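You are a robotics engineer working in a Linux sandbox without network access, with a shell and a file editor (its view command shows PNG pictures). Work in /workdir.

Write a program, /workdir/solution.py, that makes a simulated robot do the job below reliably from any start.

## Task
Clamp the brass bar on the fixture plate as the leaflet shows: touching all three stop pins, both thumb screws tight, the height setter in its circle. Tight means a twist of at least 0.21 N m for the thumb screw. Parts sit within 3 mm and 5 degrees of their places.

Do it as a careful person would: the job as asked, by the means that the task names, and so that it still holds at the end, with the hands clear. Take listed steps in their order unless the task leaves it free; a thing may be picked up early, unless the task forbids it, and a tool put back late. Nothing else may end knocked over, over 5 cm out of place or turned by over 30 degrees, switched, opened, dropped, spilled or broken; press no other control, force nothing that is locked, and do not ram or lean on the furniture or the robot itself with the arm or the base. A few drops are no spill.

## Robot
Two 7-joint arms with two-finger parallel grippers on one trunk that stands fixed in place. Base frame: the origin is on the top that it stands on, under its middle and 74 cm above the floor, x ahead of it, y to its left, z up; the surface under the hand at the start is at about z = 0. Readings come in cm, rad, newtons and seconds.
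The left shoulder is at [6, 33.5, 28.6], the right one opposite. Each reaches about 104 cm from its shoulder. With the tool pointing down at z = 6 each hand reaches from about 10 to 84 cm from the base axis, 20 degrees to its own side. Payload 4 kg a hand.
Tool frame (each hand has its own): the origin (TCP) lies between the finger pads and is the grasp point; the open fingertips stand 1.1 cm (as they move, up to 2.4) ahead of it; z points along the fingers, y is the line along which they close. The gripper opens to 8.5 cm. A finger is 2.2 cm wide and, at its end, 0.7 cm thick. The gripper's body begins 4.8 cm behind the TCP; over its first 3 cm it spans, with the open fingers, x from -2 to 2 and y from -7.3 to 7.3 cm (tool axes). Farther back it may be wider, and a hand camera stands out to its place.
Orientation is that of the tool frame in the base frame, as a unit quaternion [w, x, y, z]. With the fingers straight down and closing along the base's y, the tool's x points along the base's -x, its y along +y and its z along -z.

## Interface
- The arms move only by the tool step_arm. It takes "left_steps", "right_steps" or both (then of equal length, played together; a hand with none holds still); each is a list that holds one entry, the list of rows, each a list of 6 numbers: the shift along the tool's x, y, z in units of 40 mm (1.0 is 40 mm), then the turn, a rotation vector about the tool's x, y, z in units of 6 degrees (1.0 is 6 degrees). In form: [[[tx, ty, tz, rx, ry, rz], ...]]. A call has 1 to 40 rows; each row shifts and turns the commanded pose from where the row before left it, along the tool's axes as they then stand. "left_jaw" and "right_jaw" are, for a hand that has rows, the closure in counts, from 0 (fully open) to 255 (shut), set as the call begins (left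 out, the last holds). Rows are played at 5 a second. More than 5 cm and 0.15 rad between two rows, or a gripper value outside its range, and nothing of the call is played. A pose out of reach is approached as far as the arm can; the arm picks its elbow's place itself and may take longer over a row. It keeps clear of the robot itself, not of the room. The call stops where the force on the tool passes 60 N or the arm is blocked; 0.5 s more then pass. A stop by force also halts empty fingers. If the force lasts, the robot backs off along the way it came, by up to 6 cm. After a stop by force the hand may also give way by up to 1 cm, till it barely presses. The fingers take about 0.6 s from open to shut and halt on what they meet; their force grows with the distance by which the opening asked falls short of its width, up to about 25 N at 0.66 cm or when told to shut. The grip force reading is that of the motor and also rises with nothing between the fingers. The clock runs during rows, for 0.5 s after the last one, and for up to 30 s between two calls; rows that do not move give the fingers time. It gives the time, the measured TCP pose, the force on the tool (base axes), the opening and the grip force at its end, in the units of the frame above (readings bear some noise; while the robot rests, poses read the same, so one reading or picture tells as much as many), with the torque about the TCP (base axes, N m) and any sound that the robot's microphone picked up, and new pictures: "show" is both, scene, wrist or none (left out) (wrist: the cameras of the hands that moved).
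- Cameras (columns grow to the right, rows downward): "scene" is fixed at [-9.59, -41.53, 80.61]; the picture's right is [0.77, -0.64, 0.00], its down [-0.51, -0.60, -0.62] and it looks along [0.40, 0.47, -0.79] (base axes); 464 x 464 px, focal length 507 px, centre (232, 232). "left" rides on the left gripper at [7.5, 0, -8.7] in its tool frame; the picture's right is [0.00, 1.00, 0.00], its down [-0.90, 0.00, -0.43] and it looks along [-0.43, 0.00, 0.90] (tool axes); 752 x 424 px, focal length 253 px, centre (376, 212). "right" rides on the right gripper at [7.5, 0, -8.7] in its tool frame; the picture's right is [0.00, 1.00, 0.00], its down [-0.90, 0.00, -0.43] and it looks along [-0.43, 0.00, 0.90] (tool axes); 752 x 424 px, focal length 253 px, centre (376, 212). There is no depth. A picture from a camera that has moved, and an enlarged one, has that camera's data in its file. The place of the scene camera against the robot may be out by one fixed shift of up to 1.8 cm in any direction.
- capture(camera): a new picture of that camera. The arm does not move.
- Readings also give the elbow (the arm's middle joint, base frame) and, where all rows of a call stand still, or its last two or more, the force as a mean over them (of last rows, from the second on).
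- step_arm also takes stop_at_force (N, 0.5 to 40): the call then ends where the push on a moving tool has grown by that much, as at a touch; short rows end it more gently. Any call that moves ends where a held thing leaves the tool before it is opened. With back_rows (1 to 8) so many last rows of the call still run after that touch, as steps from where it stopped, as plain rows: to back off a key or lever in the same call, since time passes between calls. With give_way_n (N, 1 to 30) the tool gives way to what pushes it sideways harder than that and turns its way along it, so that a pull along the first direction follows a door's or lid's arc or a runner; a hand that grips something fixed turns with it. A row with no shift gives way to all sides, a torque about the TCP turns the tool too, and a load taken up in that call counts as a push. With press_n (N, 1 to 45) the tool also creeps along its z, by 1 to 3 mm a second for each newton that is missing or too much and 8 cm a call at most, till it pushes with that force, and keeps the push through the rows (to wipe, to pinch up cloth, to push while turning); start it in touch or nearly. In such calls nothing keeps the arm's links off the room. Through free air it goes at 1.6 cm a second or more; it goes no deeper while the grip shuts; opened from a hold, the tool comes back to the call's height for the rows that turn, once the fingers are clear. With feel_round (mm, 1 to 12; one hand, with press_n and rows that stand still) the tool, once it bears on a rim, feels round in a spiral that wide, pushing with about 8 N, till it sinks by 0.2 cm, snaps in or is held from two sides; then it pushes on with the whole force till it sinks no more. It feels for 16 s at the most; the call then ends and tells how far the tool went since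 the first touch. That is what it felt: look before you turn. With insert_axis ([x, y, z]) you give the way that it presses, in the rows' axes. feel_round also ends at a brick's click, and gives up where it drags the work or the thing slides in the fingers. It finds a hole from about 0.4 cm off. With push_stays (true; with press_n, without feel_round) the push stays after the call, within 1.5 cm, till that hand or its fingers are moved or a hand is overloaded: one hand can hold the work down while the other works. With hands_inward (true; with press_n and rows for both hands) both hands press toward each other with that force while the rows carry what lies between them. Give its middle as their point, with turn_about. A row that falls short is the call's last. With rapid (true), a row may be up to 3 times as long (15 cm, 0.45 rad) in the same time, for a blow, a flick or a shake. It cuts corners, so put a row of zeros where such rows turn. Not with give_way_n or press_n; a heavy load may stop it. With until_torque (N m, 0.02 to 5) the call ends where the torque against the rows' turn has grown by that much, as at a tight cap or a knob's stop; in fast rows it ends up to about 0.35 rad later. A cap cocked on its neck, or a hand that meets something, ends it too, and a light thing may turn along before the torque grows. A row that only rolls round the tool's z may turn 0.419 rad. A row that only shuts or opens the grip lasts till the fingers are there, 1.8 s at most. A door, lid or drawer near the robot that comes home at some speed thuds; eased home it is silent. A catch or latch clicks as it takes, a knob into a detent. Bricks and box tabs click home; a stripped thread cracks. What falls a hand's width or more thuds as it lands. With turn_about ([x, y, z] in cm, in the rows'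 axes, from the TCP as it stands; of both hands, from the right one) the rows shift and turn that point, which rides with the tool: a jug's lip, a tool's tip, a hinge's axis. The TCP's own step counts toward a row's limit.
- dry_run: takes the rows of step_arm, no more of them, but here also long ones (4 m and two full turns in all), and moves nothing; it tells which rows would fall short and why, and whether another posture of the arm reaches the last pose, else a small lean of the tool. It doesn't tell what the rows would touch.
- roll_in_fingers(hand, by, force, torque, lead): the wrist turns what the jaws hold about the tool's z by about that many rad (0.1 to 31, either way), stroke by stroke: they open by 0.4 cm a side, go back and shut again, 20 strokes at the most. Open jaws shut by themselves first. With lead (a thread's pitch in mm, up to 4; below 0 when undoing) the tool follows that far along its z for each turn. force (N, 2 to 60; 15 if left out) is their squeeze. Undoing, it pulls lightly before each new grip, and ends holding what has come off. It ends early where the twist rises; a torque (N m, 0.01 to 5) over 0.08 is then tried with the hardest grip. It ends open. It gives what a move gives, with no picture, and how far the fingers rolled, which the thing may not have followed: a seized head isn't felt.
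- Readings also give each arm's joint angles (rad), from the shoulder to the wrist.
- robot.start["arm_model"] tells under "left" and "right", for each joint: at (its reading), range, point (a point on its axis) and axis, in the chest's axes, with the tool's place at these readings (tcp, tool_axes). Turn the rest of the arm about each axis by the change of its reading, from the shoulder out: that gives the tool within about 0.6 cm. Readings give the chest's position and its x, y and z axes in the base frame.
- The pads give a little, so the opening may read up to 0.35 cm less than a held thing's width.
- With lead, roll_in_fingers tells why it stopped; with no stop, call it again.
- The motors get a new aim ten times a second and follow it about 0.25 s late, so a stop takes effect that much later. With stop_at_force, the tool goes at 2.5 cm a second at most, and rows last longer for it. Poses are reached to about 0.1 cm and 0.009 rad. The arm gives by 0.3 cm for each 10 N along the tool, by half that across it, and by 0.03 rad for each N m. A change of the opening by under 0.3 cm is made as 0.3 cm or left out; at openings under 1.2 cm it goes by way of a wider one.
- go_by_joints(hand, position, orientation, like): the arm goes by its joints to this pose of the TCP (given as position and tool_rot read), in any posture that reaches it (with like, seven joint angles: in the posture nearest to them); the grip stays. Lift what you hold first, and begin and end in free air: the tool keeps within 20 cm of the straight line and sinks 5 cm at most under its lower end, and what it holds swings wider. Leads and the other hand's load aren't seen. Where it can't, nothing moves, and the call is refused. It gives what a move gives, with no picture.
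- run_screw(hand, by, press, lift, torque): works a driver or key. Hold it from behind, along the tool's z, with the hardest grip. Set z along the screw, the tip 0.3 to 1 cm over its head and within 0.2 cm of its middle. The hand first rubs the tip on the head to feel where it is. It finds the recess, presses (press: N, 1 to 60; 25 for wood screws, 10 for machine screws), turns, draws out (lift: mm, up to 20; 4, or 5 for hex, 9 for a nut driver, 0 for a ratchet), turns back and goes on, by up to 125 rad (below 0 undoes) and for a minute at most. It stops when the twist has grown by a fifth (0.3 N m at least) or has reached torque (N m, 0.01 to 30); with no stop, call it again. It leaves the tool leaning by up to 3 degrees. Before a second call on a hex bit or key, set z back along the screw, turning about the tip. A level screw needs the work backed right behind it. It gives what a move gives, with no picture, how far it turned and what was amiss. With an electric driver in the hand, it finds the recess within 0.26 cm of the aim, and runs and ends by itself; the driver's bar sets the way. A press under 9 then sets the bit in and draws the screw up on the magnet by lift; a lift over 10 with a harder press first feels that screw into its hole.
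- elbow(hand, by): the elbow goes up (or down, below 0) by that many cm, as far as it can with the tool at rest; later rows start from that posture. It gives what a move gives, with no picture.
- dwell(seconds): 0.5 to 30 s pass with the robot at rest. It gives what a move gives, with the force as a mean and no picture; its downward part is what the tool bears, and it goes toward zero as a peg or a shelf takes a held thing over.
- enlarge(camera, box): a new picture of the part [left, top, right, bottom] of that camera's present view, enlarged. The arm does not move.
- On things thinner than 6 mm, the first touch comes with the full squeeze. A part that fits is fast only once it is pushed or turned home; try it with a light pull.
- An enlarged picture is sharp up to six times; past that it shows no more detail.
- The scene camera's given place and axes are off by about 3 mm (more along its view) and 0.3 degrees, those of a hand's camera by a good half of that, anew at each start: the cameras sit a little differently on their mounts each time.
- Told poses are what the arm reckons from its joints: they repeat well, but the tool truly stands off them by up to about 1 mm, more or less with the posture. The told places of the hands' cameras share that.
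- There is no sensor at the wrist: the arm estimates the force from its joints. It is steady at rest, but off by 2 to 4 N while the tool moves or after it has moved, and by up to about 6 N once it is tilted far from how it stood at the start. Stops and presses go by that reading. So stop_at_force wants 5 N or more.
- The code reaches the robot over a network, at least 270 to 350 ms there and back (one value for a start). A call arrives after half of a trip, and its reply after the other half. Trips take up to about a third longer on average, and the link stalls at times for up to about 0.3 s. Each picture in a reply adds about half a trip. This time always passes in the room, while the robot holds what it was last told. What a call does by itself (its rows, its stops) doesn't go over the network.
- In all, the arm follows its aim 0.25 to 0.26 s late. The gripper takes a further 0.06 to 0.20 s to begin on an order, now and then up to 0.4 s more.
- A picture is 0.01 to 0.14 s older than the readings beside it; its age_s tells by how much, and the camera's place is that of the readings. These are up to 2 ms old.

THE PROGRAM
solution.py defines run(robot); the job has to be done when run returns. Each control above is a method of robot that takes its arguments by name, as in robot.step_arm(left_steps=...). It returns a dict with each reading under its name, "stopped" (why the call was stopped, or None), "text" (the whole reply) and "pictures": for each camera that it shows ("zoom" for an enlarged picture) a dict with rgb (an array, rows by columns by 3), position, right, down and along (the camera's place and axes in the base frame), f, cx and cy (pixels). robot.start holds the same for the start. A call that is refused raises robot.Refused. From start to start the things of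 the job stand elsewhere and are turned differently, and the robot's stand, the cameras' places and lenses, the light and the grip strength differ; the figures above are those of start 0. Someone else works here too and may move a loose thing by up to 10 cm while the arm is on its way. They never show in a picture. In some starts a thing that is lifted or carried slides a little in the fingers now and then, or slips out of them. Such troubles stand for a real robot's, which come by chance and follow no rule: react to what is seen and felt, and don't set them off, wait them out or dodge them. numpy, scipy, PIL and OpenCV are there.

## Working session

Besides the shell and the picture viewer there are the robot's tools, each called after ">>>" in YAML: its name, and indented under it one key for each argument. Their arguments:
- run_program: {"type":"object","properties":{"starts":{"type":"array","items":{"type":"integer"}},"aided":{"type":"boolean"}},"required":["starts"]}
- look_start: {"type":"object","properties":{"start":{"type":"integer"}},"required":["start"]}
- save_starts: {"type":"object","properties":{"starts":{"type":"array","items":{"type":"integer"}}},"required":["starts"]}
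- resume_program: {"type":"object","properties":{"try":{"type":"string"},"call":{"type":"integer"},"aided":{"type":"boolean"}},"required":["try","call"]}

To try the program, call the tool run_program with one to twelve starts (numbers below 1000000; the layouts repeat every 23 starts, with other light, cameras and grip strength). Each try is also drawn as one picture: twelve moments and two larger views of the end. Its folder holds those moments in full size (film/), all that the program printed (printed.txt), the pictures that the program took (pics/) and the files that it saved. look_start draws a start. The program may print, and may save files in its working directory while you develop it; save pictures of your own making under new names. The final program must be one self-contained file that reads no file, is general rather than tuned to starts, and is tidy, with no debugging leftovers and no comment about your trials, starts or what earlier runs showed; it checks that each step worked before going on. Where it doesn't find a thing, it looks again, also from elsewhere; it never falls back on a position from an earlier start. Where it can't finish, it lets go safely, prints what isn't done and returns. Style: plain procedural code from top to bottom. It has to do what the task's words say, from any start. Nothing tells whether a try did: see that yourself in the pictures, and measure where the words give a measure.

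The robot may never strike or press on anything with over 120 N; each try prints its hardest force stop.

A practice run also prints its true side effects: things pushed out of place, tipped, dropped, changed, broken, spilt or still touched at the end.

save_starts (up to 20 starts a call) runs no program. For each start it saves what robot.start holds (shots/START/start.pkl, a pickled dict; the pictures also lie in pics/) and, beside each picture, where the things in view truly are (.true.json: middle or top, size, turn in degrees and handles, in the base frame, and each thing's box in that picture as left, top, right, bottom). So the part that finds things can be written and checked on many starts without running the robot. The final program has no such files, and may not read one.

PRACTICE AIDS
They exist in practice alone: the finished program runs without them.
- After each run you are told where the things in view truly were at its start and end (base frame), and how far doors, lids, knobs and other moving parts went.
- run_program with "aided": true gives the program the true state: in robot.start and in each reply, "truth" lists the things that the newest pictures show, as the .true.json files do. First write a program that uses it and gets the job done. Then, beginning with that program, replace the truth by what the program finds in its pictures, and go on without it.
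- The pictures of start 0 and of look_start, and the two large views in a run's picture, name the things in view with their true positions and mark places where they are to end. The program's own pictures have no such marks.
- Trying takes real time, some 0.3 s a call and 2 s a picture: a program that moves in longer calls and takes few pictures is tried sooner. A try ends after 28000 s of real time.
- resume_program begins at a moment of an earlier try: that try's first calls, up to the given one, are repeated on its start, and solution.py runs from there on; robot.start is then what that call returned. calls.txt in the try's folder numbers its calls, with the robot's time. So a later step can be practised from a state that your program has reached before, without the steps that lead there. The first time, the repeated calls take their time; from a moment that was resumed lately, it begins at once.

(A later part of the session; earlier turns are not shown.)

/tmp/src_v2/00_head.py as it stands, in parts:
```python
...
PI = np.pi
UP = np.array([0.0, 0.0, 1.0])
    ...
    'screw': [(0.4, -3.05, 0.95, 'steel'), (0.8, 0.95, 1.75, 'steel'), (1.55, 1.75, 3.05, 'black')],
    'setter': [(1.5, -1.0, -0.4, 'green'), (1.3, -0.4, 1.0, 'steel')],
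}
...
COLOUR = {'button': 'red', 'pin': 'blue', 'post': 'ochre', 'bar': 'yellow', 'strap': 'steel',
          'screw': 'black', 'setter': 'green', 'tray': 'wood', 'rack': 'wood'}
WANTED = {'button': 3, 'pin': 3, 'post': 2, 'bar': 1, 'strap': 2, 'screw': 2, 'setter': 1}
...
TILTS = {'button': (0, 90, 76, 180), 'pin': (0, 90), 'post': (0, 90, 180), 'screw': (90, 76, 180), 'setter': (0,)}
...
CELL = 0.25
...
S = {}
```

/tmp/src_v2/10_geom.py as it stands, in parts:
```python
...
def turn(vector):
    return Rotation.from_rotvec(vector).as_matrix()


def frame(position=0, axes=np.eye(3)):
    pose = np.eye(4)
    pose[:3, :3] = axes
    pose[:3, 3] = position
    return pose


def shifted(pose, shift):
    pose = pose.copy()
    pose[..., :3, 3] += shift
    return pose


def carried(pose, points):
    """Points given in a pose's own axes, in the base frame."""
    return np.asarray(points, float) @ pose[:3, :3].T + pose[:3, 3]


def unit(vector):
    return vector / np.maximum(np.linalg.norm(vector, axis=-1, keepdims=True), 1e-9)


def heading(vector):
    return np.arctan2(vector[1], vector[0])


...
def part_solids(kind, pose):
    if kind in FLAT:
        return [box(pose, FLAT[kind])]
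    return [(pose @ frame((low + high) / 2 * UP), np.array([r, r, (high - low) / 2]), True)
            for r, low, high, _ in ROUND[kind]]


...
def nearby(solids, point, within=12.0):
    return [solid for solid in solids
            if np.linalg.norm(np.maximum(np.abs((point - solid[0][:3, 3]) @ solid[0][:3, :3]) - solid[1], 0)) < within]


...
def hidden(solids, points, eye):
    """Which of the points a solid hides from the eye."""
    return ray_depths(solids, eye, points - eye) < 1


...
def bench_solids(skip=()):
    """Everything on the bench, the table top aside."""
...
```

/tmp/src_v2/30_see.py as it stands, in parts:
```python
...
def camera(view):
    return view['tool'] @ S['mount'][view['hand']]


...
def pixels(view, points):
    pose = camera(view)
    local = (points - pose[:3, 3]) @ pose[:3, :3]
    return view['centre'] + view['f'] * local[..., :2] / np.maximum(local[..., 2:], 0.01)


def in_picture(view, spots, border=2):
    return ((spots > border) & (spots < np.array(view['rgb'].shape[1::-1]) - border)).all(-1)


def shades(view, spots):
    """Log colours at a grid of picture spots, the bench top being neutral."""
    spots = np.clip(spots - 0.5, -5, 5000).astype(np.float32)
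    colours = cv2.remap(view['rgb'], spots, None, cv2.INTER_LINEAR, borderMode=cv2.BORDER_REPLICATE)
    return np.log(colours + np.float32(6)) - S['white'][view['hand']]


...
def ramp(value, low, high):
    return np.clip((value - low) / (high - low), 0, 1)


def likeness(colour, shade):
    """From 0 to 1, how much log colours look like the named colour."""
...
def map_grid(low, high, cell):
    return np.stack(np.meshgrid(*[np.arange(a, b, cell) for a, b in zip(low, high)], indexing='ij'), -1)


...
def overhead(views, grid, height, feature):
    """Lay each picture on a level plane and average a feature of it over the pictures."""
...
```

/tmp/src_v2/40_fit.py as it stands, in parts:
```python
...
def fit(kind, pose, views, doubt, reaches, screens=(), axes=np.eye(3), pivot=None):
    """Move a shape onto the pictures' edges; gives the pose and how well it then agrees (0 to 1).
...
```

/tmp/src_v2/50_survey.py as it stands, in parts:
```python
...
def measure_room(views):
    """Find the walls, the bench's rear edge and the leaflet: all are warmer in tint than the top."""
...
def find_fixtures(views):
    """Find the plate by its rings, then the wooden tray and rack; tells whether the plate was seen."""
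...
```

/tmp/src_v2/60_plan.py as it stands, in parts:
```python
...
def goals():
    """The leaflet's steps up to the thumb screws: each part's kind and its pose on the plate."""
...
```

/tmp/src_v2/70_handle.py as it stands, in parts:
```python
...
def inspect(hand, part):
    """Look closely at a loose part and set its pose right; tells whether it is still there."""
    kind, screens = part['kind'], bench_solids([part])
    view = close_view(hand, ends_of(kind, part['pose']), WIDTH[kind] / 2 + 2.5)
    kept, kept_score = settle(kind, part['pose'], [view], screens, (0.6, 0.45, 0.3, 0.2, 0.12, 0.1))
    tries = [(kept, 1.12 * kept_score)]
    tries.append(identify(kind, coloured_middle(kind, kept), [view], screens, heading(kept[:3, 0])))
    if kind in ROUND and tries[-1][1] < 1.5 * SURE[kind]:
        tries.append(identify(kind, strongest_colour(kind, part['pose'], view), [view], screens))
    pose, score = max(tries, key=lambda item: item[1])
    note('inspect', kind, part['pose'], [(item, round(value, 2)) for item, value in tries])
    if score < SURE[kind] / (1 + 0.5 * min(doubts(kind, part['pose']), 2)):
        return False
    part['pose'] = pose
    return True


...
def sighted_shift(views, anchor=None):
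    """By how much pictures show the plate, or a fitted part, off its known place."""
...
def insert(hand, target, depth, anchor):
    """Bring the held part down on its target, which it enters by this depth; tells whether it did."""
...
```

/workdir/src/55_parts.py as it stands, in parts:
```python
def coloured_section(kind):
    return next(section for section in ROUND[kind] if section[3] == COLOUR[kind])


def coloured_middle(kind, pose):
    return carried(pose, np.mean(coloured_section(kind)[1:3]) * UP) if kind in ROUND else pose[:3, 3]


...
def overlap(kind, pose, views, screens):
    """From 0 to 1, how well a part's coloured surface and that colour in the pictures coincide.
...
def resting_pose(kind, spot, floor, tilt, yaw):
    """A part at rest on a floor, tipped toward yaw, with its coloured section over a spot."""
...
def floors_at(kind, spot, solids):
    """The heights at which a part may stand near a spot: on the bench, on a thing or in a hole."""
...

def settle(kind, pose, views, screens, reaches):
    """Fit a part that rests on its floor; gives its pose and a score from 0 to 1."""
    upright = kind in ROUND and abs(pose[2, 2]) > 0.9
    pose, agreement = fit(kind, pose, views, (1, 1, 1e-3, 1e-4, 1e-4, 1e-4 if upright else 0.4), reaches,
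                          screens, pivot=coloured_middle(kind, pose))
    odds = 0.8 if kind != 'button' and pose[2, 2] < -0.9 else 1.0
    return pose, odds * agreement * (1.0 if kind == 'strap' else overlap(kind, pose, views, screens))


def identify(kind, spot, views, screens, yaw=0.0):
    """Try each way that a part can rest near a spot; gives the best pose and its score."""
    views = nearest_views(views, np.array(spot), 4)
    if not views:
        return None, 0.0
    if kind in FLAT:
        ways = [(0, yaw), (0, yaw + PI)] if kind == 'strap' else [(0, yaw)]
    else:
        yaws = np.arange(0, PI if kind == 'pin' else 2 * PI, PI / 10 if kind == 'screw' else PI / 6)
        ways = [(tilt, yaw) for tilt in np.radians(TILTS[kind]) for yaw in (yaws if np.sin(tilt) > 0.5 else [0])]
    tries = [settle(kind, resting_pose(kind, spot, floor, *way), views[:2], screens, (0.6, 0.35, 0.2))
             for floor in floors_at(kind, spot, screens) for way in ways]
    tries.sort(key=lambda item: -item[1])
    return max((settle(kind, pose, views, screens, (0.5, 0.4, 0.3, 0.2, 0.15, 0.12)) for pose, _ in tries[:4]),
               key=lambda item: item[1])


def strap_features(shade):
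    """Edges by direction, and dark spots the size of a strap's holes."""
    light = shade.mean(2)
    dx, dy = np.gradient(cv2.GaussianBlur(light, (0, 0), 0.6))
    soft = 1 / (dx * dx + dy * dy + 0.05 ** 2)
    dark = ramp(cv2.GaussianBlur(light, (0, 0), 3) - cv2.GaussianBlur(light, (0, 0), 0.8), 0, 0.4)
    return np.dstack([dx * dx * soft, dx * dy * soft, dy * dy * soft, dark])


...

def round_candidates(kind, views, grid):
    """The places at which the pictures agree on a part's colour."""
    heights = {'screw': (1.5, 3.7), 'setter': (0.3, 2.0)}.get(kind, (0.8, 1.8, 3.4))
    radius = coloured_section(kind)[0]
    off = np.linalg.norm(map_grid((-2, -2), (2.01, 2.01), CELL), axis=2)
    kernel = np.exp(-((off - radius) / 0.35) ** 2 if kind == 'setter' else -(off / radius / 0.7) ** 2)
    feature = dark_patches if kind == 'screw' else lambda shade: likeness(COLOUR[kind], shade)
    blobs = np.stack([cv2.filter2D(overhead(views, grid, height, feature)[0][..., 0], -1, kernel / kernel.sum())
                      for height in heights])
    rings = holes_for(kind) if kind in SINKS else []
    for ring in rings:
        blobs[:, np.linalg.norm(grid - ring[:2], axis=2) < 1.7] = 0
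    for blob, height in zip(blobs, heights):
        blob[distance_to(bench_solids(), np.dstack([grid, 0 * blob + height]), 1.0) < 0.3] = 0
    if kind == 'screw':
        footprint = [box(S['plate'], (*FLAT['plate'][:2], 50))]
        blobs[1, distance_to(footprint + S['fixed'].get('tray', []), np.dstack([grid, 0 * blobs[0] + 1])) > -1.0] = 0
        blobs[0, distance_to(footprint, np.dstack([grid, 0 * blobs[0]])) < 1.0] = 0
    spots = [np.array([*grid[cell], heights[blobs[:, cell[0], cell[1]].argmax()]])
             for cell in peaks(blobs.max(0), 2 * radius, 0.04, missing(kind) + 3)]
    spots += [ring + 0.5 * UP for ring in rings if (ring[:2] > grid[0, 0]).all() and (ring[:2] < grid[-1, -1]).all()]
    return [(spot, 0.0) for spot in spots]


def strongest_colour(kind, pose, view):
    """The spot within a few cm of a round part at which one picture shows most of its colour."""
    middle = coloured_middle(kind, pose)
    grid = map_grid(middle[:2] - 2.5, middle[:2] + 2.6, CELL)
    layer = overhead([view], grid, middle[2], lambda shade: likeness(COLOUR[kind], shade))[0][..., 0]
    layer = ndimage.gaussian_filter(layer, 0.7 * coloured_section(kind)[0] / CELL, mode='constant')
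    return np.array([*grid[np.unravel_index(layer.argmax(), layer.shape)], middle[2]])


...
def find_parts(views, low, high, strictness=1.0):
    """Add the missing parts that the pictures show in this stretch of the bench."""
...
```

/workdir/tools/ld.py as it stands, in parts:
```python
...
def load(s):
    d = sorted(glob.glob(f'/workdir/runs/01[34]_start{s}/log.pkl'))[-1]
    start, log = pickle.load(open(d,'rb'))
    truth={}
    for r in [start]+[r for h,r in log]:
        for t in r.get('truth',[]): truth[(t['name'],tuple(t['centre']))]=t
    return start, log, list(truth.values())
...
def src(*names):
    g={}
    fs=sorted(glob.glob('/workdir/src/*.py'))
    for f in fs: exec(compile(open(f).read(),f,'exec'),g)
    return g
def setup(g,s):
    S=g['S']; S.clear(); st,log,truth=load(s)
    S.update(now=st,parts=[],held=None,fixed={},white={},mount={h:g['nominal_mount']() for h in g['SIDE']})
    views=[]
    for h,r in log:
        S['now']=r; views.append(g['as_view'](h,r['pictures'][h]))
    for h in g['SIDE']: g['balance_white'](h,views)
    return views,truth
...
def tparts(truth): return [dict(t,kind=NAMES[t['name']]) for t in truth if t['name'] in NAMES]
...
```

View /workdir/view/a.png

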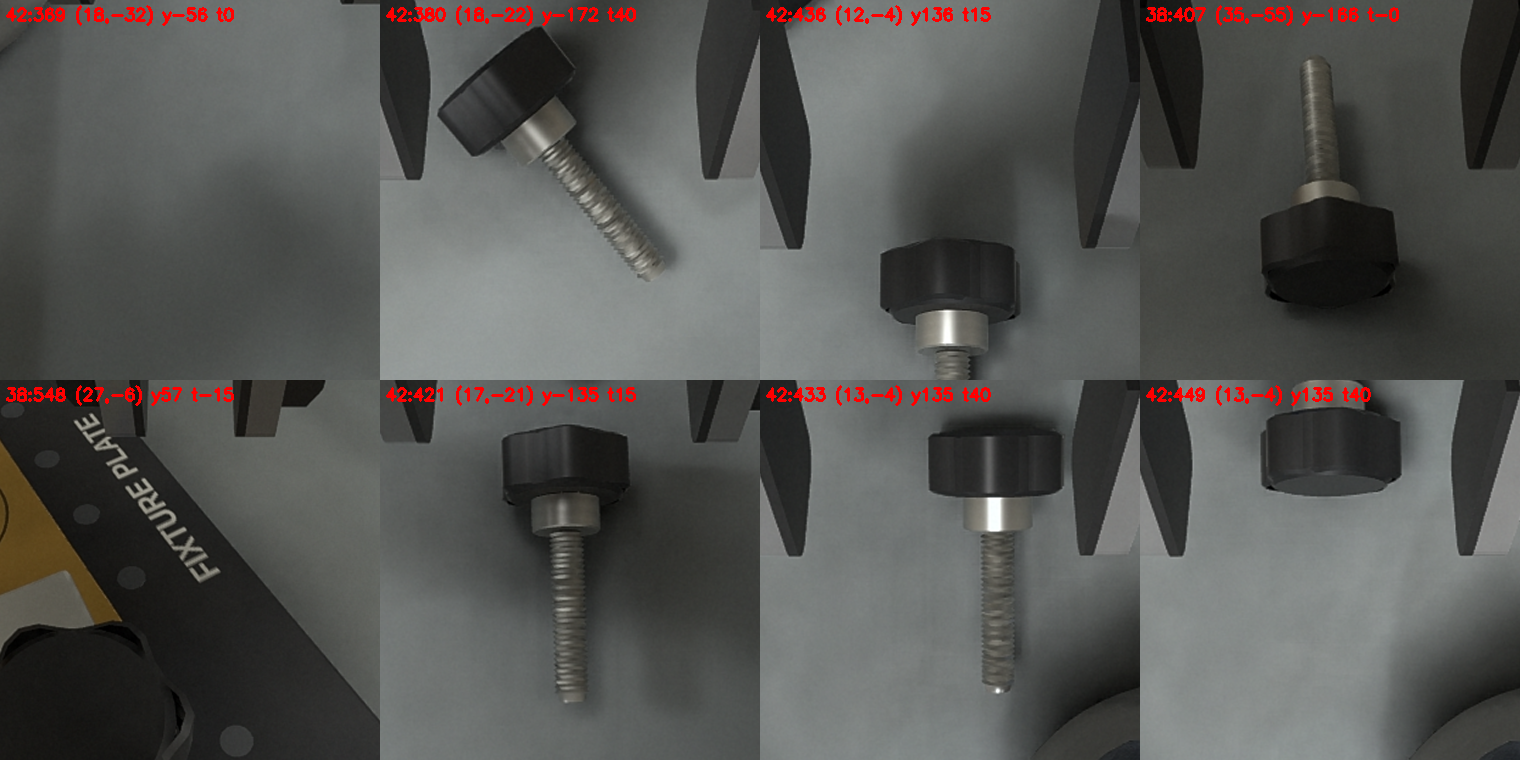

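```bash
cd /workdir; cat /tmp/t3.py; cat > /tmp/b7.py <<'E'
import sys,glob,pickle,collections; sys.path.insert(0,'/workdir/tools')
from ld import *
g=src(); g['note']=lambda *a:None; globals().update(g)
out=[]
for run,c,what,kind,v,s,T in pickle.load(open('/tmp/screws.pkl','rb')):
    if what!='inspect': continue
    S.clear(); S.update(s)
    p=min([p for p in S['parts'] if p['kind']=='screw'],key=lambda p:np.linalg.norm(p['pose'][:3,3]-v['tool'][:3,3]))
    t=min(T,key=lambda t:np.linalg.norm(p['pose'][:3,3]-t['centre']))
    S['parts']=[q for q in S['parts'] if q is not p]
    if np.linalg.norm(p['pose'][:3,3]-t['centre'])>3: out.append((run,c,v,dict(S),None,p['pose'])); continue
    if t['centre'][2]>3.3: continue
    tr=[]
    for yaw in np.arange(0,2*PI,.05):
        pose=frame(t['centre'],turn(yaw*UP)@turn([0,np.radians(t['tilt']),0]))
        q,a=fit('screw',pose,[v],(.1,.1,1e-3,1e-4,1e-4,.05),(.2,.15,.1),bench_solids())
        tr.append((a*overlap('screw',q,[v],bench_solids()),q))
    out.append((run,c,v,dict(S),max(tr,key=lambda x:x[0])[1],p['pose']))
pickle.dump(out,open('/tmp/lying.pkl','wb')); print(len(out),sum(o[4] is None for o in out))
E
python3 /tmp/b7.py
```

```text
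import sys,time; sys.path.insert(0,'/workdir/tools')
from ld import *
g=src(); globals().update(g)
verbose=len(sys.argv)<4
for s in map(int,sys.argv[1:]):
    views,truth=setup(g,s); T=tparts(truth)
    measure_room(views); ok=find_fixtures(views); t0=time.time()
    good=[];bad=[]
    def dbg(kind,places,tries):
        for (sp,_),(pose,sc) in zip(places,tries):
            if pose is None: continue
            t=min([t for t in T if t['kind']==kind],key=lambda t:np.linalg.norm(pose[:3,3]-t['centre'])); e=np.linalg.norm(pose[:3,3]-t['centre'])
            (good if e<(1.5 if kind!='strap' else 4) else bad).append((sc,kind,t['centre']))
            if verbose: print('  ',sp.round(1),desc(kind,pose),'%.2f'%sc,'| err %.2f'%e,t['tilt'],t['yaw'])
    g['DEBUG']=dbg
    find_parts(views,(-100,-100),(100,100))
    msg=[]
    for t in T:
        c=[p for p in S['parts'] if p['kind']==t['kind']]
        p=min(c,key=lambda p:np.linalg.norm(p['pose'][:3,3]-t['centre'])) if c else None
        e=np.linalg.norm(p['pose'][:3,3]-t['centre']) if p else 99
        tl=np.degrees(np.arccos(np.clip(p['pose'][2,2],-1,1))) if p else 0
        if t['kind']=='pin' and tl>170: tl=0
        if e>0.45 or abs(tl-t['tilt'])>20: msg.append('%s%s t%d e%.1f got t%.0f'%(t['kind'],t['centre'],t['tilt'],e,tl))
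    print(s,'%.0fs'%(time.time()-t0),' '.join('%s %.2f/%.2f'%(k[:3],min(max([x[0] for x in good if x[2]==t['centre']],default=0) for t in T if t['kind']==k),max([x[0] for x in bad if x[1]==k],default=0)) for k in WANTED),msg)
56 5
```

```bash
cd /workdir; python3 - <<'E'
p='src/55_parts.py'; s=open(p).read()
s=s.replace("""    odds = 0.8 if kind != 'button' and pose[2, 2] < -0.9 else 1.0
""","""    if kind == 'screw':
        knob = part_solids(kind, pose)[2:]
        agreement = np.sqrt(agreement * fit('shank', pose, views, [1e-4] * 6, reaches[-1:], screens + knob)[1])
    odds = 0.8 if kind != 'button' and pose[2, 2] < -0.9 else 1.0
""")
s=s.replace("""def strongest_colour(kind, pose, view):
    \"\"\"The spot within a few cm of a round part at which one picture shows most of its colour.\"\"\"
    middle = coloured_middle(kind, pose)
    grid = map_grid(middle[:2] - 2.5, middle[:2] + 2.6, CELL)
    layer = overhead([view], grid, middle[2], lambda shade: likeness(COLOUR[kind], shade))[0][..., 0]
    layer = ndimage.gaussian_filter(layer, 0.7 * coloured_section(kind)[0] / CELL, mode='constant')
""","""def strongest_colour(kind, pose, views):
    \"\"\"The spot within a few cm of a round part at which pictures show most of its colour.\"\"\"
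    middle = coloured_middle(kind, pose)
    grid = map_grid(middle[:2] - 6, middle[:2] + 6, CELL)
    layer = overhead(views, grid, middle[2], colour_feature(kind))[0][..., 0]
    layer = ndimage.gaussian_filter(layer, 0.7 * coloured_section(kind)[0] / CELL, mode='constant')
    layer[np.linalg.norm(grid - middle[:2], axis=2) > 3] = 0
""")
s=s.replace("""    feature = dark_patches if kind == 'screw' else lambda shade: likeness(COLOUR[kind], shade)
    blobs = np.stack([cv2.filter2D(overhead(views, grid, height, feature)[0][..., 0], -1, kernel / kernel.sum())
                      for height in heights])
""","""    layers = [overhead(views, grid, height, colour_feature(kind))[0][..., 0] for height in heights]
    blobs = np.stack([cv2.filter2D(layer, -1, kernel / kernel.sum()) for layer in layers])
""")
s=s.replace("""def round_candidates(""","""def colour_feature(kind):
    return dark_patches if kind == 'screw' else lambda shade: likeness(COLOUR[kind], shade)


def round_candidates(""")
open(p,'w').write(s)
p='src/00_head.py'; s=open(p).read()
s=s.replace("""    'setter': [(1.5""","""    'shank': [(0.4, -3.05, 0.95, 'steel'), (0.8, 0.95, 1.75, 'steel')],
    'setter': [(1.5""")
open(p,'w').write(s)
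p='src/70_handle.py'; s=open(p).read()
s=s.replace("strongest_colour(kind, part['pose'], view)","strongest_colour(kind, part['pose'], [view])")
open(p,'w').write(s)
E
cat > /tmp/b8.py <<'E'
import sys,glob,pickle,collections; sys.path.insert(0,'/workdir/tools')
from ld import *
g=src(); g['note']=lambda *a:None; globals().update(g)
for a in sys.argv[1:]: exec(a,g)
rng=np.random.default_rng(0); ok=[];bad=[];ab=[];E=[];ce=[]
for run,c,v,s,T,guess in pickle.load(open('/tmp/lying.pkl','rb')):
    S.clear(); S.update(s); sc=bench_solids()
    a=rng.uniform(0,6.3); p=shifted(guess if T is None else T,[1.2*np.cos(a),1.2*np.sin(a),0])
    spot=strongest_colour('screw',p,[v])
    pose,score=identify('screw',spot,[v],sc)
    if T is None: ab.append(score); continue
    ce.append(np.linalg.norm((spot-coloured_middle('screw',T))[:2]))
    dy=np.degrees(abs((heading(pose[:3,2])-heading(T[:3,2])+PI)%(2*PI)-PI))*(T[2,2]>-.9); dt=np.degrees(abs(np.arccos(pose[2,2])-np.arccos(T[2,2])))
    if dy<6 and dt<5: ok.append(score); E.append((dy,np.linalg.norm((pose-T)[:3,3])))
    else: bad.append('%s:%d %.2f y%.0f t%.0f c%.1f'%(run[-2:],c,score,dy,dt,ce[-1]))
print('ok',len(ok),np.round(np.percentile(ok,[0,5,10,25,50]),2),'err',np.round(np.percentile(E,[50,90],axis=0),2).ravel(),'centring',np.round(np.percentile(ce,[50,90,100]),2)); print('bad',bad); print('absent',np.round(ab,2))
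E
python3 /tmp/b8.py & python3 /tmp/b8.py "ROUND['screw'][2]=(1.63,1.75,3.05,'black')" ; wait
```

```text
ok 40 [0.04 0.07 0.1  0.11 0.15] err [0.96 0.1  2.51 0.21] centring [0.33 0.64 0.72]
bad ['38:407 0.17 y0 t14 c0.2', '41:360 0.10 y7 t0 c0.7', '42:348 0.09 y10 t14 c0.6', '42:421 0.10 y7 t0 c0.6', '42:465 0.13 y7 t14 c0.2', '43:445 0.15 y7 t0 c0.4', '43:460 0.11 y1 t14 c0.7', '44:404 0.07 y0 t14 c0.6', '44:425 0.15 y6 t14 c0.3', '45:307 0.11 y7 t0 c0.4', '52:343 0.14 y0 t14 c0.4']
absent [0.08 0.   0.   0.2  0.19]
ok 44 [0.04 0.08 0.11 0.14 0.16] err [0.88 0.08 3.05 0.19] centring [0.32 0.61 0.72]
bad ['38:407 0.20 y1 t14 c0.2', '42:348 0.10 y11 t14 c0.6', '42:380 0.13 y8 t14 c0.7', '42:421 0.08 y177 t0 c0.6', '43:460 0.11 y1 t14 c0.7', '44:425 0.16 y7 t14 c0.3', '47:270 0.11 y180 t0 c0.7']
absent [0.09 0.   0.   0.24 0.24]
```

```bash
cd /workdir; cat >> /tmp/b8.py <<'E'
E
sed -i "s/^    else: bad.append(\(.*\))$/    else: bad.append(\1); ims+=[crop(g,v,T[:3,3],4.2,300,[('screw',q)]) for q in (pose,T)]/; s/^rng=/ims=[]; rng=/" /tmp/b8.py; echo "if ims: show(ims[:15],5)" >> /tmp/b8.py;  python3 /tmp/b8.py "ROUND['screw'][2]=(1.63,1.75,3.05,'black')"
```

```text
ok 40 [0.04 0.07 0.1  0.11 0.15] err [0.96 0.1  2.51 0.21] centring [0.33 0.64 0.72]
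bad ['38:407 0.17 y0 t14 c0.2', '41:360 0.10 y7 t0 c0.7', '42:348 0.09 y10 t14 c0.6', '42:421 0.10 y7 t0 c0.6', '42:465 0.13 y7 t14 c0.2', '43:445 0.15 y7 t0 c0.4', '43:460 0.11 y1 t14 c0.7', '44:404 0.07 y0 t14 c0.6', '44:425 0.15 y6 t14 c0.3', '45:307 0.11 y7 t0 c0.4', '52:343 0.14 y0 t14 c0.4']
absent [0.08 0.   0.   0.2  0.19]
```

View /workdir/view/a.png

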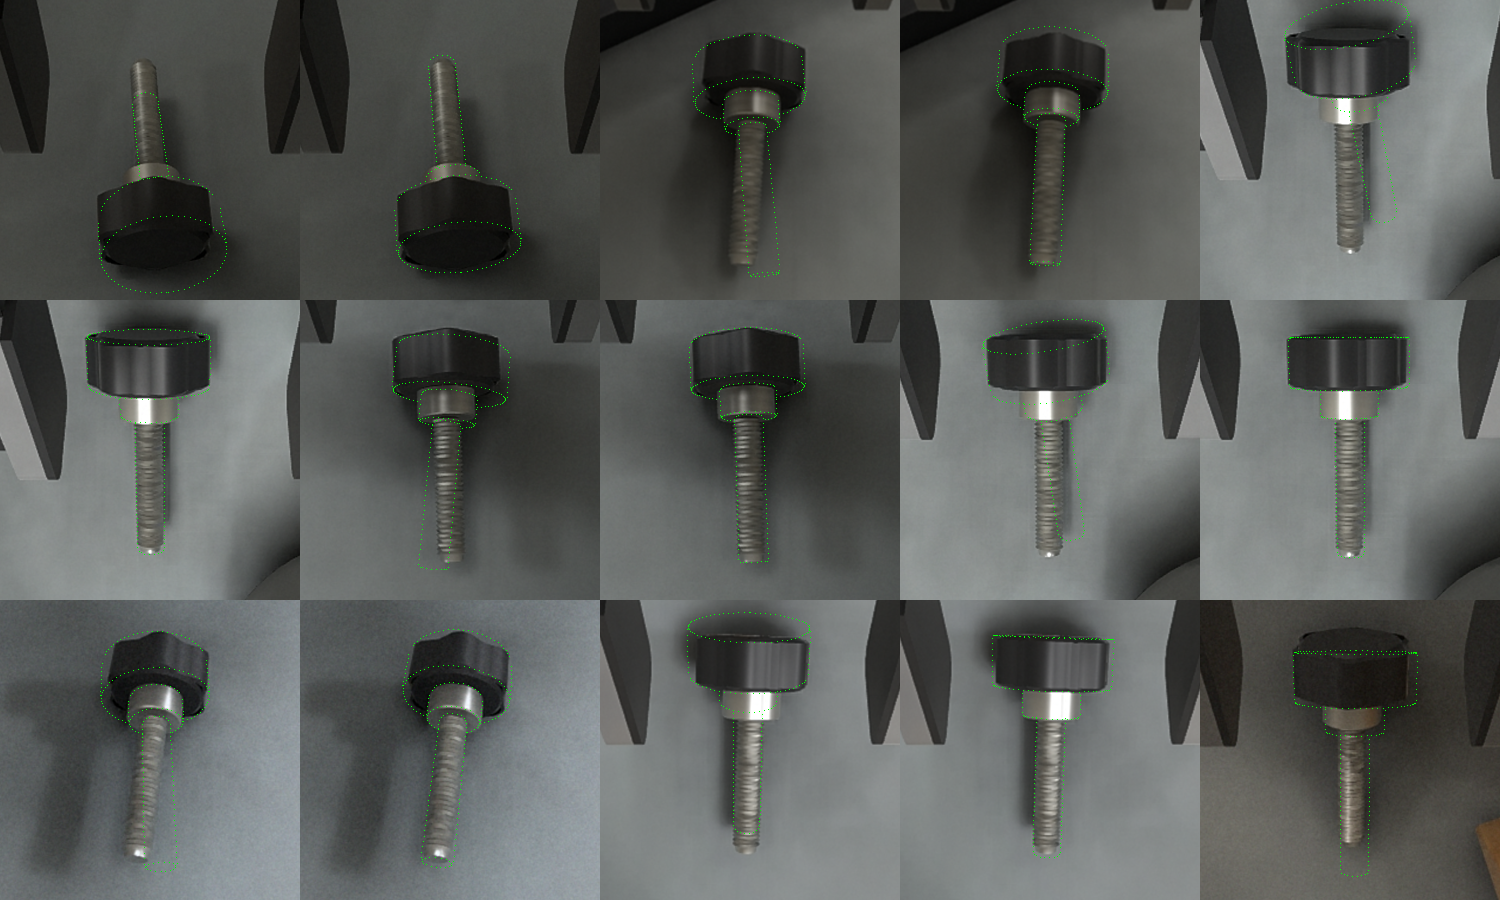

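```bash
cd /workdir; python3 - <<'E'
p='src/55_parts.py'; s=open(p).read()
a=s.index("    tries = [settle(kind, resting_pose(kind, spot, floor, *way)"); b=s.index("def strap_features")
s=s[:a]+'''    floors = floors_at(kind, spot, screens)
    poses = [resting_pose(kind, spot, floor, *way) for floor in floors for way in ways]
    pose, score = best_of(kind, poses, views, screens, (0.6, 0.35, 0.2))
    if kind == 'screw' and abs(pose[2, 2]) < 0.9 and score > 0.03:
        poses = [resting_pose(kind, coloured_middle(kind, pose) + along * pose[:3, 2], floor, tilt, heading(pose[:3, 2]) + skew)
                 for floor in floors for tilt in np.radians(TILTS[kind][:2])
                 for along in (-0.5, 0, 0.5) for skew in np.linspace(-0.24, 0.24, 7)]
        pose, score = best_of(kind, [pose] + poses, views, screens, (0.3, 0.2, 0.15))
    return pose, score


'''+s[b:]
s=s.replace('''def identify(''','''def best_of(kind, poses, views, screens, reaches):
    """Fit a part roughly from each pose and finely from the best ones; gives a pose and its score."""
    tries = sorted((settle(kind, pose, views[:2], screens, reaches) for pose in poses), key=lambda item: -item[1])
    reaches = np.geomspace(0.85 * reaches[0], 0.12, 6)
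    return max((settle(kind, pose, views, screens, reaches) for pose, _ in tries[:4]), key=lambda item: item[1])


def identify(''')
open(p,'w').write(s)
E
time python3 /tmp/b8.py
```

```text
ok 46 [0.04 0.08 0.12 0.14 0.18] err [0.53 0.07 1.81 0.13] centring [0.32 0.61 0.72]
bad ['42:348 0.17 y0 t14 c0.6', '42:421 0.08 y177 t0 c0.6', '43:460 0.12 y0 t14 c0.7', '44:425 0.20 y1 t14 c0.3', '47:270 0.12 y179 t0 c0.7']
absent [0.09 0.   0.   0.24 0.28]
real	0m43.407s
user	0m43.526s
sys	0m0.072s
```

```bash
cd /workdir; python3 - <<'E'
p='src/55_parts.py'; s=open(p).read()
s=s.replace("""        knob = part_solids(kind, pose)[2:]
        agreement = np.sqrt(agreement * fit('shank', pose, views, [1e-4] * 6, reaches[-1:], screens + knob)[1])
""","""        agreement *= shank_contrast(pose, views, screens)
""")
s=s.replace('''def settle(''','''def shank_contrast(pose, views, screens):
    """From 0 to 1, how well a screw's shank stands out from what lies to both sides of it."""
    along, found = carried(pose, np.outer(np.linspace(-2.8, 0.7, 15), UP)), [0.25] * 4
    screens = nearby(screens, pose[:3, 3]) + part_solids('screw', pose)[2:]
    for view in views:
        eye = camera(view)[:3, 3]
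        across = np.outer(np.linspace(-0.8, 0.8, 13), unit(np.cross(pose[:3, 2], pose[:3, 3] - eye)))
        spots = pixels(view, along[:, None] + across)
        shown = in_picture(view, spots).all(1) & ~hidden(screens + view['screens'], along + 0.4 * UP, eye)
        light = shades(view, spots)[shown, :, 1]
        sides = light[:, [0, -1]]
        ridge = np.maximum(light[:, 3:-3].max(1) - sides.max(1), 0) + np.maximum(sides.min(1) - light[:, 3:-3].min(1), 0)
        found += list(ramp(ridge, 0.05, 0.3))
    return np.mean(found)


def settle(''')
open(p,'w').write(s)
p='src/00_head.py'; s=open(p).read()
s=s.replace("""    'shank': [(0.4, -3.05, 0.95, 'steel'), (0.8, 0.95, 1.75, 'steel')],
""","")
open(p,'w').write(s)
E
cat > /tmp/t4.py <<'E'
import sys,time; sys.path.insert(0,'/workdir/tools')
from ld import *
g=src(); globals().update(g)
for s in map(int,sys.argv[1:]):
    views,truth=setup(g,s); T=tparts(truth); S['doubted']=[]
    g['note']=lambda *a:None
    measure_room(views); ok=find_fixtures(views); t0=time.time()
    good=[];bad=[]
    def dbg(w,kind,tries):
        for pose,sc in tries:
            t=min([t for t in T if t['kind']==kind],key=lambda t:np.linalg.norm(pose[:3,3]-t['centre'])); e=np.linalg.norm(pose[:3,3]-t['centre'])
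            (good if e<(1.5 if kind!='strap' else 4) else bad).append((sc,kind,t['centre']))
    g['note']=dbg
    find_parts(views,(-100,-100),(100,100))
    msg=[]
    for t in T:
        c=[p for p in S['parts'] if p['kind']==t['kind']]
        p=min(c,key=lambda p:np.linalg.norm(p['pose'][:3,3]-t['centre'])) if c else None
        e=np.linalg.norm(p['pose'][:3,3]-t['centre']) if p else 99
        tl=np.degrees(np.arccos(np.clip(p['pose'][2,2],-1,1))) if p else 0
        if t['kind']=='pin' and tl>170: tl=0
        if e>0.45 or abs(tl-t['tilt'])>(20 if t['kind']!='screw' else 5): msg.append('%s%s t%d e%.1f got t%.0f'%(t['kind'],t['centre'],t['tilt'],e,tl))
    print(s,'%.0fs'%(time.time()-t0),' '.join('%s %02.0f/%02.0f'%(k[:3],100*min(max([x[0] for x in good if x[2]==t['centre']],default=0) for t in T if t['kind']==k),100*max([x[0] for x in bad if x[1]==k],default=0)) for k in WANTED),msg or '',flush=True)
E
export OMP_NUM_THREADS=1; (python3 /tmp/b8.py; python3 /tmp/t4.py 0 1 2 3 4 5 6 7 8 9) & python3 /tmp/t4.py 10 11 12 13 14 15 16 17 18 19 20 21 22 > /tmp/o2.txt; wait; cat /tmp/o2.txt
```

```text
ok 47 [0.03 0.11 0.11 0.12 0.16] err [0.71 0.07 2.32 0.12] centring [0.32 0.61 0.72]
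bad ['38:384 0.01 y0 t104 c0.6', '40:375 0.12 y8 t0 c0.5', '42:421 0.05 y169 t0 c0.6', '44:425 0.14 y7 t0 c0.3']
absent [0.06 0.   0.   0.2  0.25]
0 19s but 35/07 pin 35/00 pos 28/00 bar 38/00 str 46/10 scr 20/00 set 21/00 ['button[35.8, 4.4, 0.7] t75 e0.8 got t0', 'screw[8.3, -9.8, 1.6] t90 e0.5 got t76']
1 19s but 44/10 pin 38/09 pos 30/00 bar 36/00 str 47/10 scr 21/00 set 16/00 
2 20s but 50/06 pin 49/11 pos 33/00 bar 43/00 str 46/08 scr 15/00 set 24/00 ['screw[38.2, -40.1, 1.6] t90 e0.6 got t76']
3 21s but 51/08 pin 48/13 pos 28/00 bar 37/00 str 47/10 scr 18/00 set 20/00 
4 20s but 48/05 pin 39/11 pos 28/00 bar 49/00 str 46/15 scr 07/00 set 22/00 ['screw[40.4, -13.0, 1.1] t76 e33.6 got t90']
5 20s but 43/12 pin 31/12 pos 19/00 bar 45/00 str 40/11 scr 10/00 set 18/00 
6 20s but 31/05 pin 42/16 pos 35/00 bar 26/00 str 45/11 scr 12/00 set 23/00 ['screw[5.3, -18.2, 1.6] t90 e0.5 got t76']
7 20s but 50/07 pin 55/14 pos 38/00 bar 45/00 str 45/13 scr 22/00 set 21/00 
8 20s but 32/07 pin 56/10 pos 34/00 bar 44/00 str 44/11 scr 08/00 set 20/00 ['screw[32.4, -32.4, 1.6] t90 e15.3 got t90']
9 20s but 46/00 pin 44/12 pos 20/00 bar 36/00 str 44/13 scr 16/00 set 30/00 ['post[24.2, -14.0, 2.9] t0 e1.1 got t180']
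10 17s but 44/05 pin 39/00 pos 22/00 bar 40/00 str 46/14 scr 10/00 set 14/00 
11 18s but 49/00 pin 43/07 pos 32/00 bar 38/00 str 46/11 scr 10/00 set 18/00 ['screw[15.6, -36.2, 1.6] t90 e0.6 got t76']
12 19s but 55/00 pin 51/16 pos 32/00 bar 45/00 str 47/11 scr 23/00 set 20/00 ['screw[12.7, -14.6, 1.6] t90 e0.5 got t76']
13 19s but 51/00 pin 43/07 pos 41/00 bar 47/00 str 46/08 scr 15/00 set 19/00 
14 19s but 32/11 pin 38/09 pos 26/00 bar 32/00 str 35/24 scr 07/00 set 16/00 ['screw[34.1, -63.0, 1.6] t90 e0.7 got t90', 'screw[41.2, -36.2, 1.6] t90 e27.1 got t90']
15 20s but 47/06 pin 43/09 pos 31/09 bar 52/00 str 47/10 scr 16/00 set 18/00 
16 20s but 49/07 pin 43/08 pos 23/00 bar 41/00 str 45/10 scr 10/00 set 13/00 
17 20s but 41/06 pin 50/20 pos 34/00 bar 53/00 str 49/00 scr 24/00 set 25/00 
18 20s but 47/00 pin 46/07 pos 31/00 bar 40/00 str 47/10 scr 12/00 set 22/00 
19 21s but 49/00 pin 47/05 pos 35/00 bar 37/00 str 45/12 scr 24/00 set 25/00 
20 21s but 36/13 pin 24/10 pos 22/00 bar 41/00 str 43/11 scr 16/00 set 17/00 
21 18s but 26/11 pin 31/09 pos 21/00 bar 36/00 str 43/12 scr 11/00 set 23/00 ['screw[47.0, -12.1, 1.6] t90 e0.6 got t76']
22 21s but 46/07 pin 48/07 pos 31/00 bar 39/00 str 43/07 scr 14/00 set 14/00 ['pin[38.4, -13.7, 1.8] t0 e0.5 got t0']
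```

```bash
cd /workdir; cat > /tmp/b9.py <<'E'
import sys,glob,pickle,collections; sys.path.insert(0,'/workdir/tools')
from ld import *
g=src(); g['note']=lambda *a:None; globals().update(g)
R=[]
for run,c,v,s,T,guess in pickle.load(open('/tmp/lying.pkl','rb')):
    if T is None: continue
    S.clear(); S.update(s); sc=bench_solids()
    q,a=fit('screw',T,[v],(.1,.1,1e-3,1e-4,1e-4,.05),(.2,.15,.12),sc)
    R.append((a*overlap('screw',q,[v],sc)*shank_contrast(q,[v],sc),a,overlap('screw',q,[v],sc),shank_contrast(q,[v],sc),run[-2:],c))
for r in sorted(R)[:12]+sorted(R)[25:27]: print('%.2f ag %.2f ov %.2f ridge %.2f %s:%d'%r)
E
python3 /tmp/b9.py
```

```text
0.03 ag 0.28 ov 0.16 ridge 0.72 40:314
0.04 ag 0.36 ov 0.58 ridge 0.18 40:375
0.06 ag 0.24 ov 0.30 ridge 0.77 45:300
0.06 ag 0.29 ov 0.43 ridge 0.45 41:360
0.09 ag 0.25 ov 0.49 ridge 0.75 45:327
0.09 ag 0.32 ov 0.63 ridge 0.47 44:425
0.10 ag 0.32 ov 0.63 ridge 0.49 44:388
0.10 ag 0.35 ov 0.46 ridge 0.65 39:344
0.10 ag 0.28 ov 0.44 ridge 0.84 39:310
0.11 ag 0.31 ov 0.41 ridge 0.84 44:404
0.11 ag 0.35 ov 0.46 ridge 0.71 37:415
0.12 ag 0.27 ov 0.50 ridge 0.84 45:307
0.15 ag 0.38 ov 0.58 ridge 0.66 42:433
0.15 ag 0.38 ov 0.48 ridge 0.84 42:348
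```

```bash
cd /workdir; cat > /tmp/b6.py <<'E'
import sys,glob,pickle,collections; sys.path.insert(0,'/workdir/tools')
from ld import *
g=src(); g['note']=lambda *a:None; globals().update(g)
R=collections.defaultdict(list); ims=[]
for run,c,what,kind,v,s,T in pickle.load(open('/tmp/screws.pkl','rb')):
    S.clear(); S.update(s)
    if what!='inspect':
        for k,target in goals():
            if k!='screw' or not in_picture(v,pixels(v,target[:3,3]),40): continue
            t=[t for t in T if np.linalg.norm(target[:3,3]-t['centre'])<3.5]
            lab='absent' if not t else 'seated' if t[0]['tilt']<2 else 'crooked' if t[0]['tilt']<30 else 'lying'
            me=[p for p in S['parts'] if p['kind']=='screw' and (p['home'] is None or np.linalg.norm((p['pose']-target)[:3,3])<1) or p['kind']=='strap' and p['home'] is None]
            screens=bench_solids(me)
            seen,a=fit('screw',shifted(target,sighted_shift([v])),[v],(0.3,0.3,0.1,1e-4,1e-4,1e-4),(0.5,0.35,0.2,0.12,0.08),screens)
            knob=coloured_middle('screw',seen); P=knob+np.array([(x,y,z) for x in(-.9,-.3,.3,.9) for y in(-.9,-.3,.3,.9) for z in(-.4,0,.4)])
            sh=shades(v,pixels(v,P)[None])[0]
            if a>0: R[lab].append('%.2f/%.2f/%.1f/%.1f'%(a,likeness('black',sh).mean(),np.ptp(np.percentile(sh[:,1],[10,90])),np.linalg.norm((seen-target)[:2,3])))
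for k,v in sorted(R.items()): print(k,len(v),' '.join(sorted(v)[:14] if k=='seated' else sorted(v)[::-1][:14]))
print(sorted(float(x.split('/')[1]) for x in R['seated'])[:10],sorted(float(x.split('/')[1]) for x in R['absent'])[-10:])
E
python3 /tmp/b6.py
```

```text
absent 51 0.16/0.10/0.1/0.0 0.15/0.10/0.4/0.2 0.14/0.23/1.7/0.2 0.14/0.07/0.3/0.2 0.13/0.10/0.5/0.1 0.13/0.07/0.4/0.1 0.13/0.04/0.2/0.2 0.13/0.02/0.3/0.3 0.12/0.31/1.2/0.3 0.12/0.08/0.1/0.2 0.12/0.04/0.2/0.2 0.11/0.31/1.2/0.3 0.10/0.10/0.5/0.1 0.10/0.08/0.5/0.1
crooked 9 0.38/0.52/0.6/0.3 0.36/0.57/0.8/0.4 0.33/0.99/0.3/0.3 0.26/0.82/1.4/0.3 0.23/0.90/0.3/0.2 0.23/0.75/1.3/0.2 0.22/0.61/1.0/0.6 0.20/0.94/0.9/0.2 0.20/0.51/0.2/0.2
lying 2 0.23/0.92/0.9/0.0 0.21/0.88/1.0/0.1
seated 59 0.24/0.94/0.1/0.2 0.25/0.22/0.9/0.1 0.25/0.34/1.1/0.1 0.25/1.00/0.2/0.1 0.26/0.97/0.2/0.1 0.26/1.00/0.2/0.1 0.27/0.21/1.1/0.1 0.27/0.42/1.2/0.1 0.28/0.17/1.0/0.1 0.28/0.63/1.1/0.2 0.28/0.96/0.5/0.1 0.28/0.97/0.1/0.1 0.28/0.99/0.2/0.2 0.29/0.38/0.5/0.1
[0.15, 0.16, 0.17, 0.17, 0.17, 0.18, 0.18, 0.2, 0.2, 0.21] [0.1, 0.1, 0.1, 0.1, 0.13, 0.17, 0.23, 0.31, 0.31, 0.33]
```

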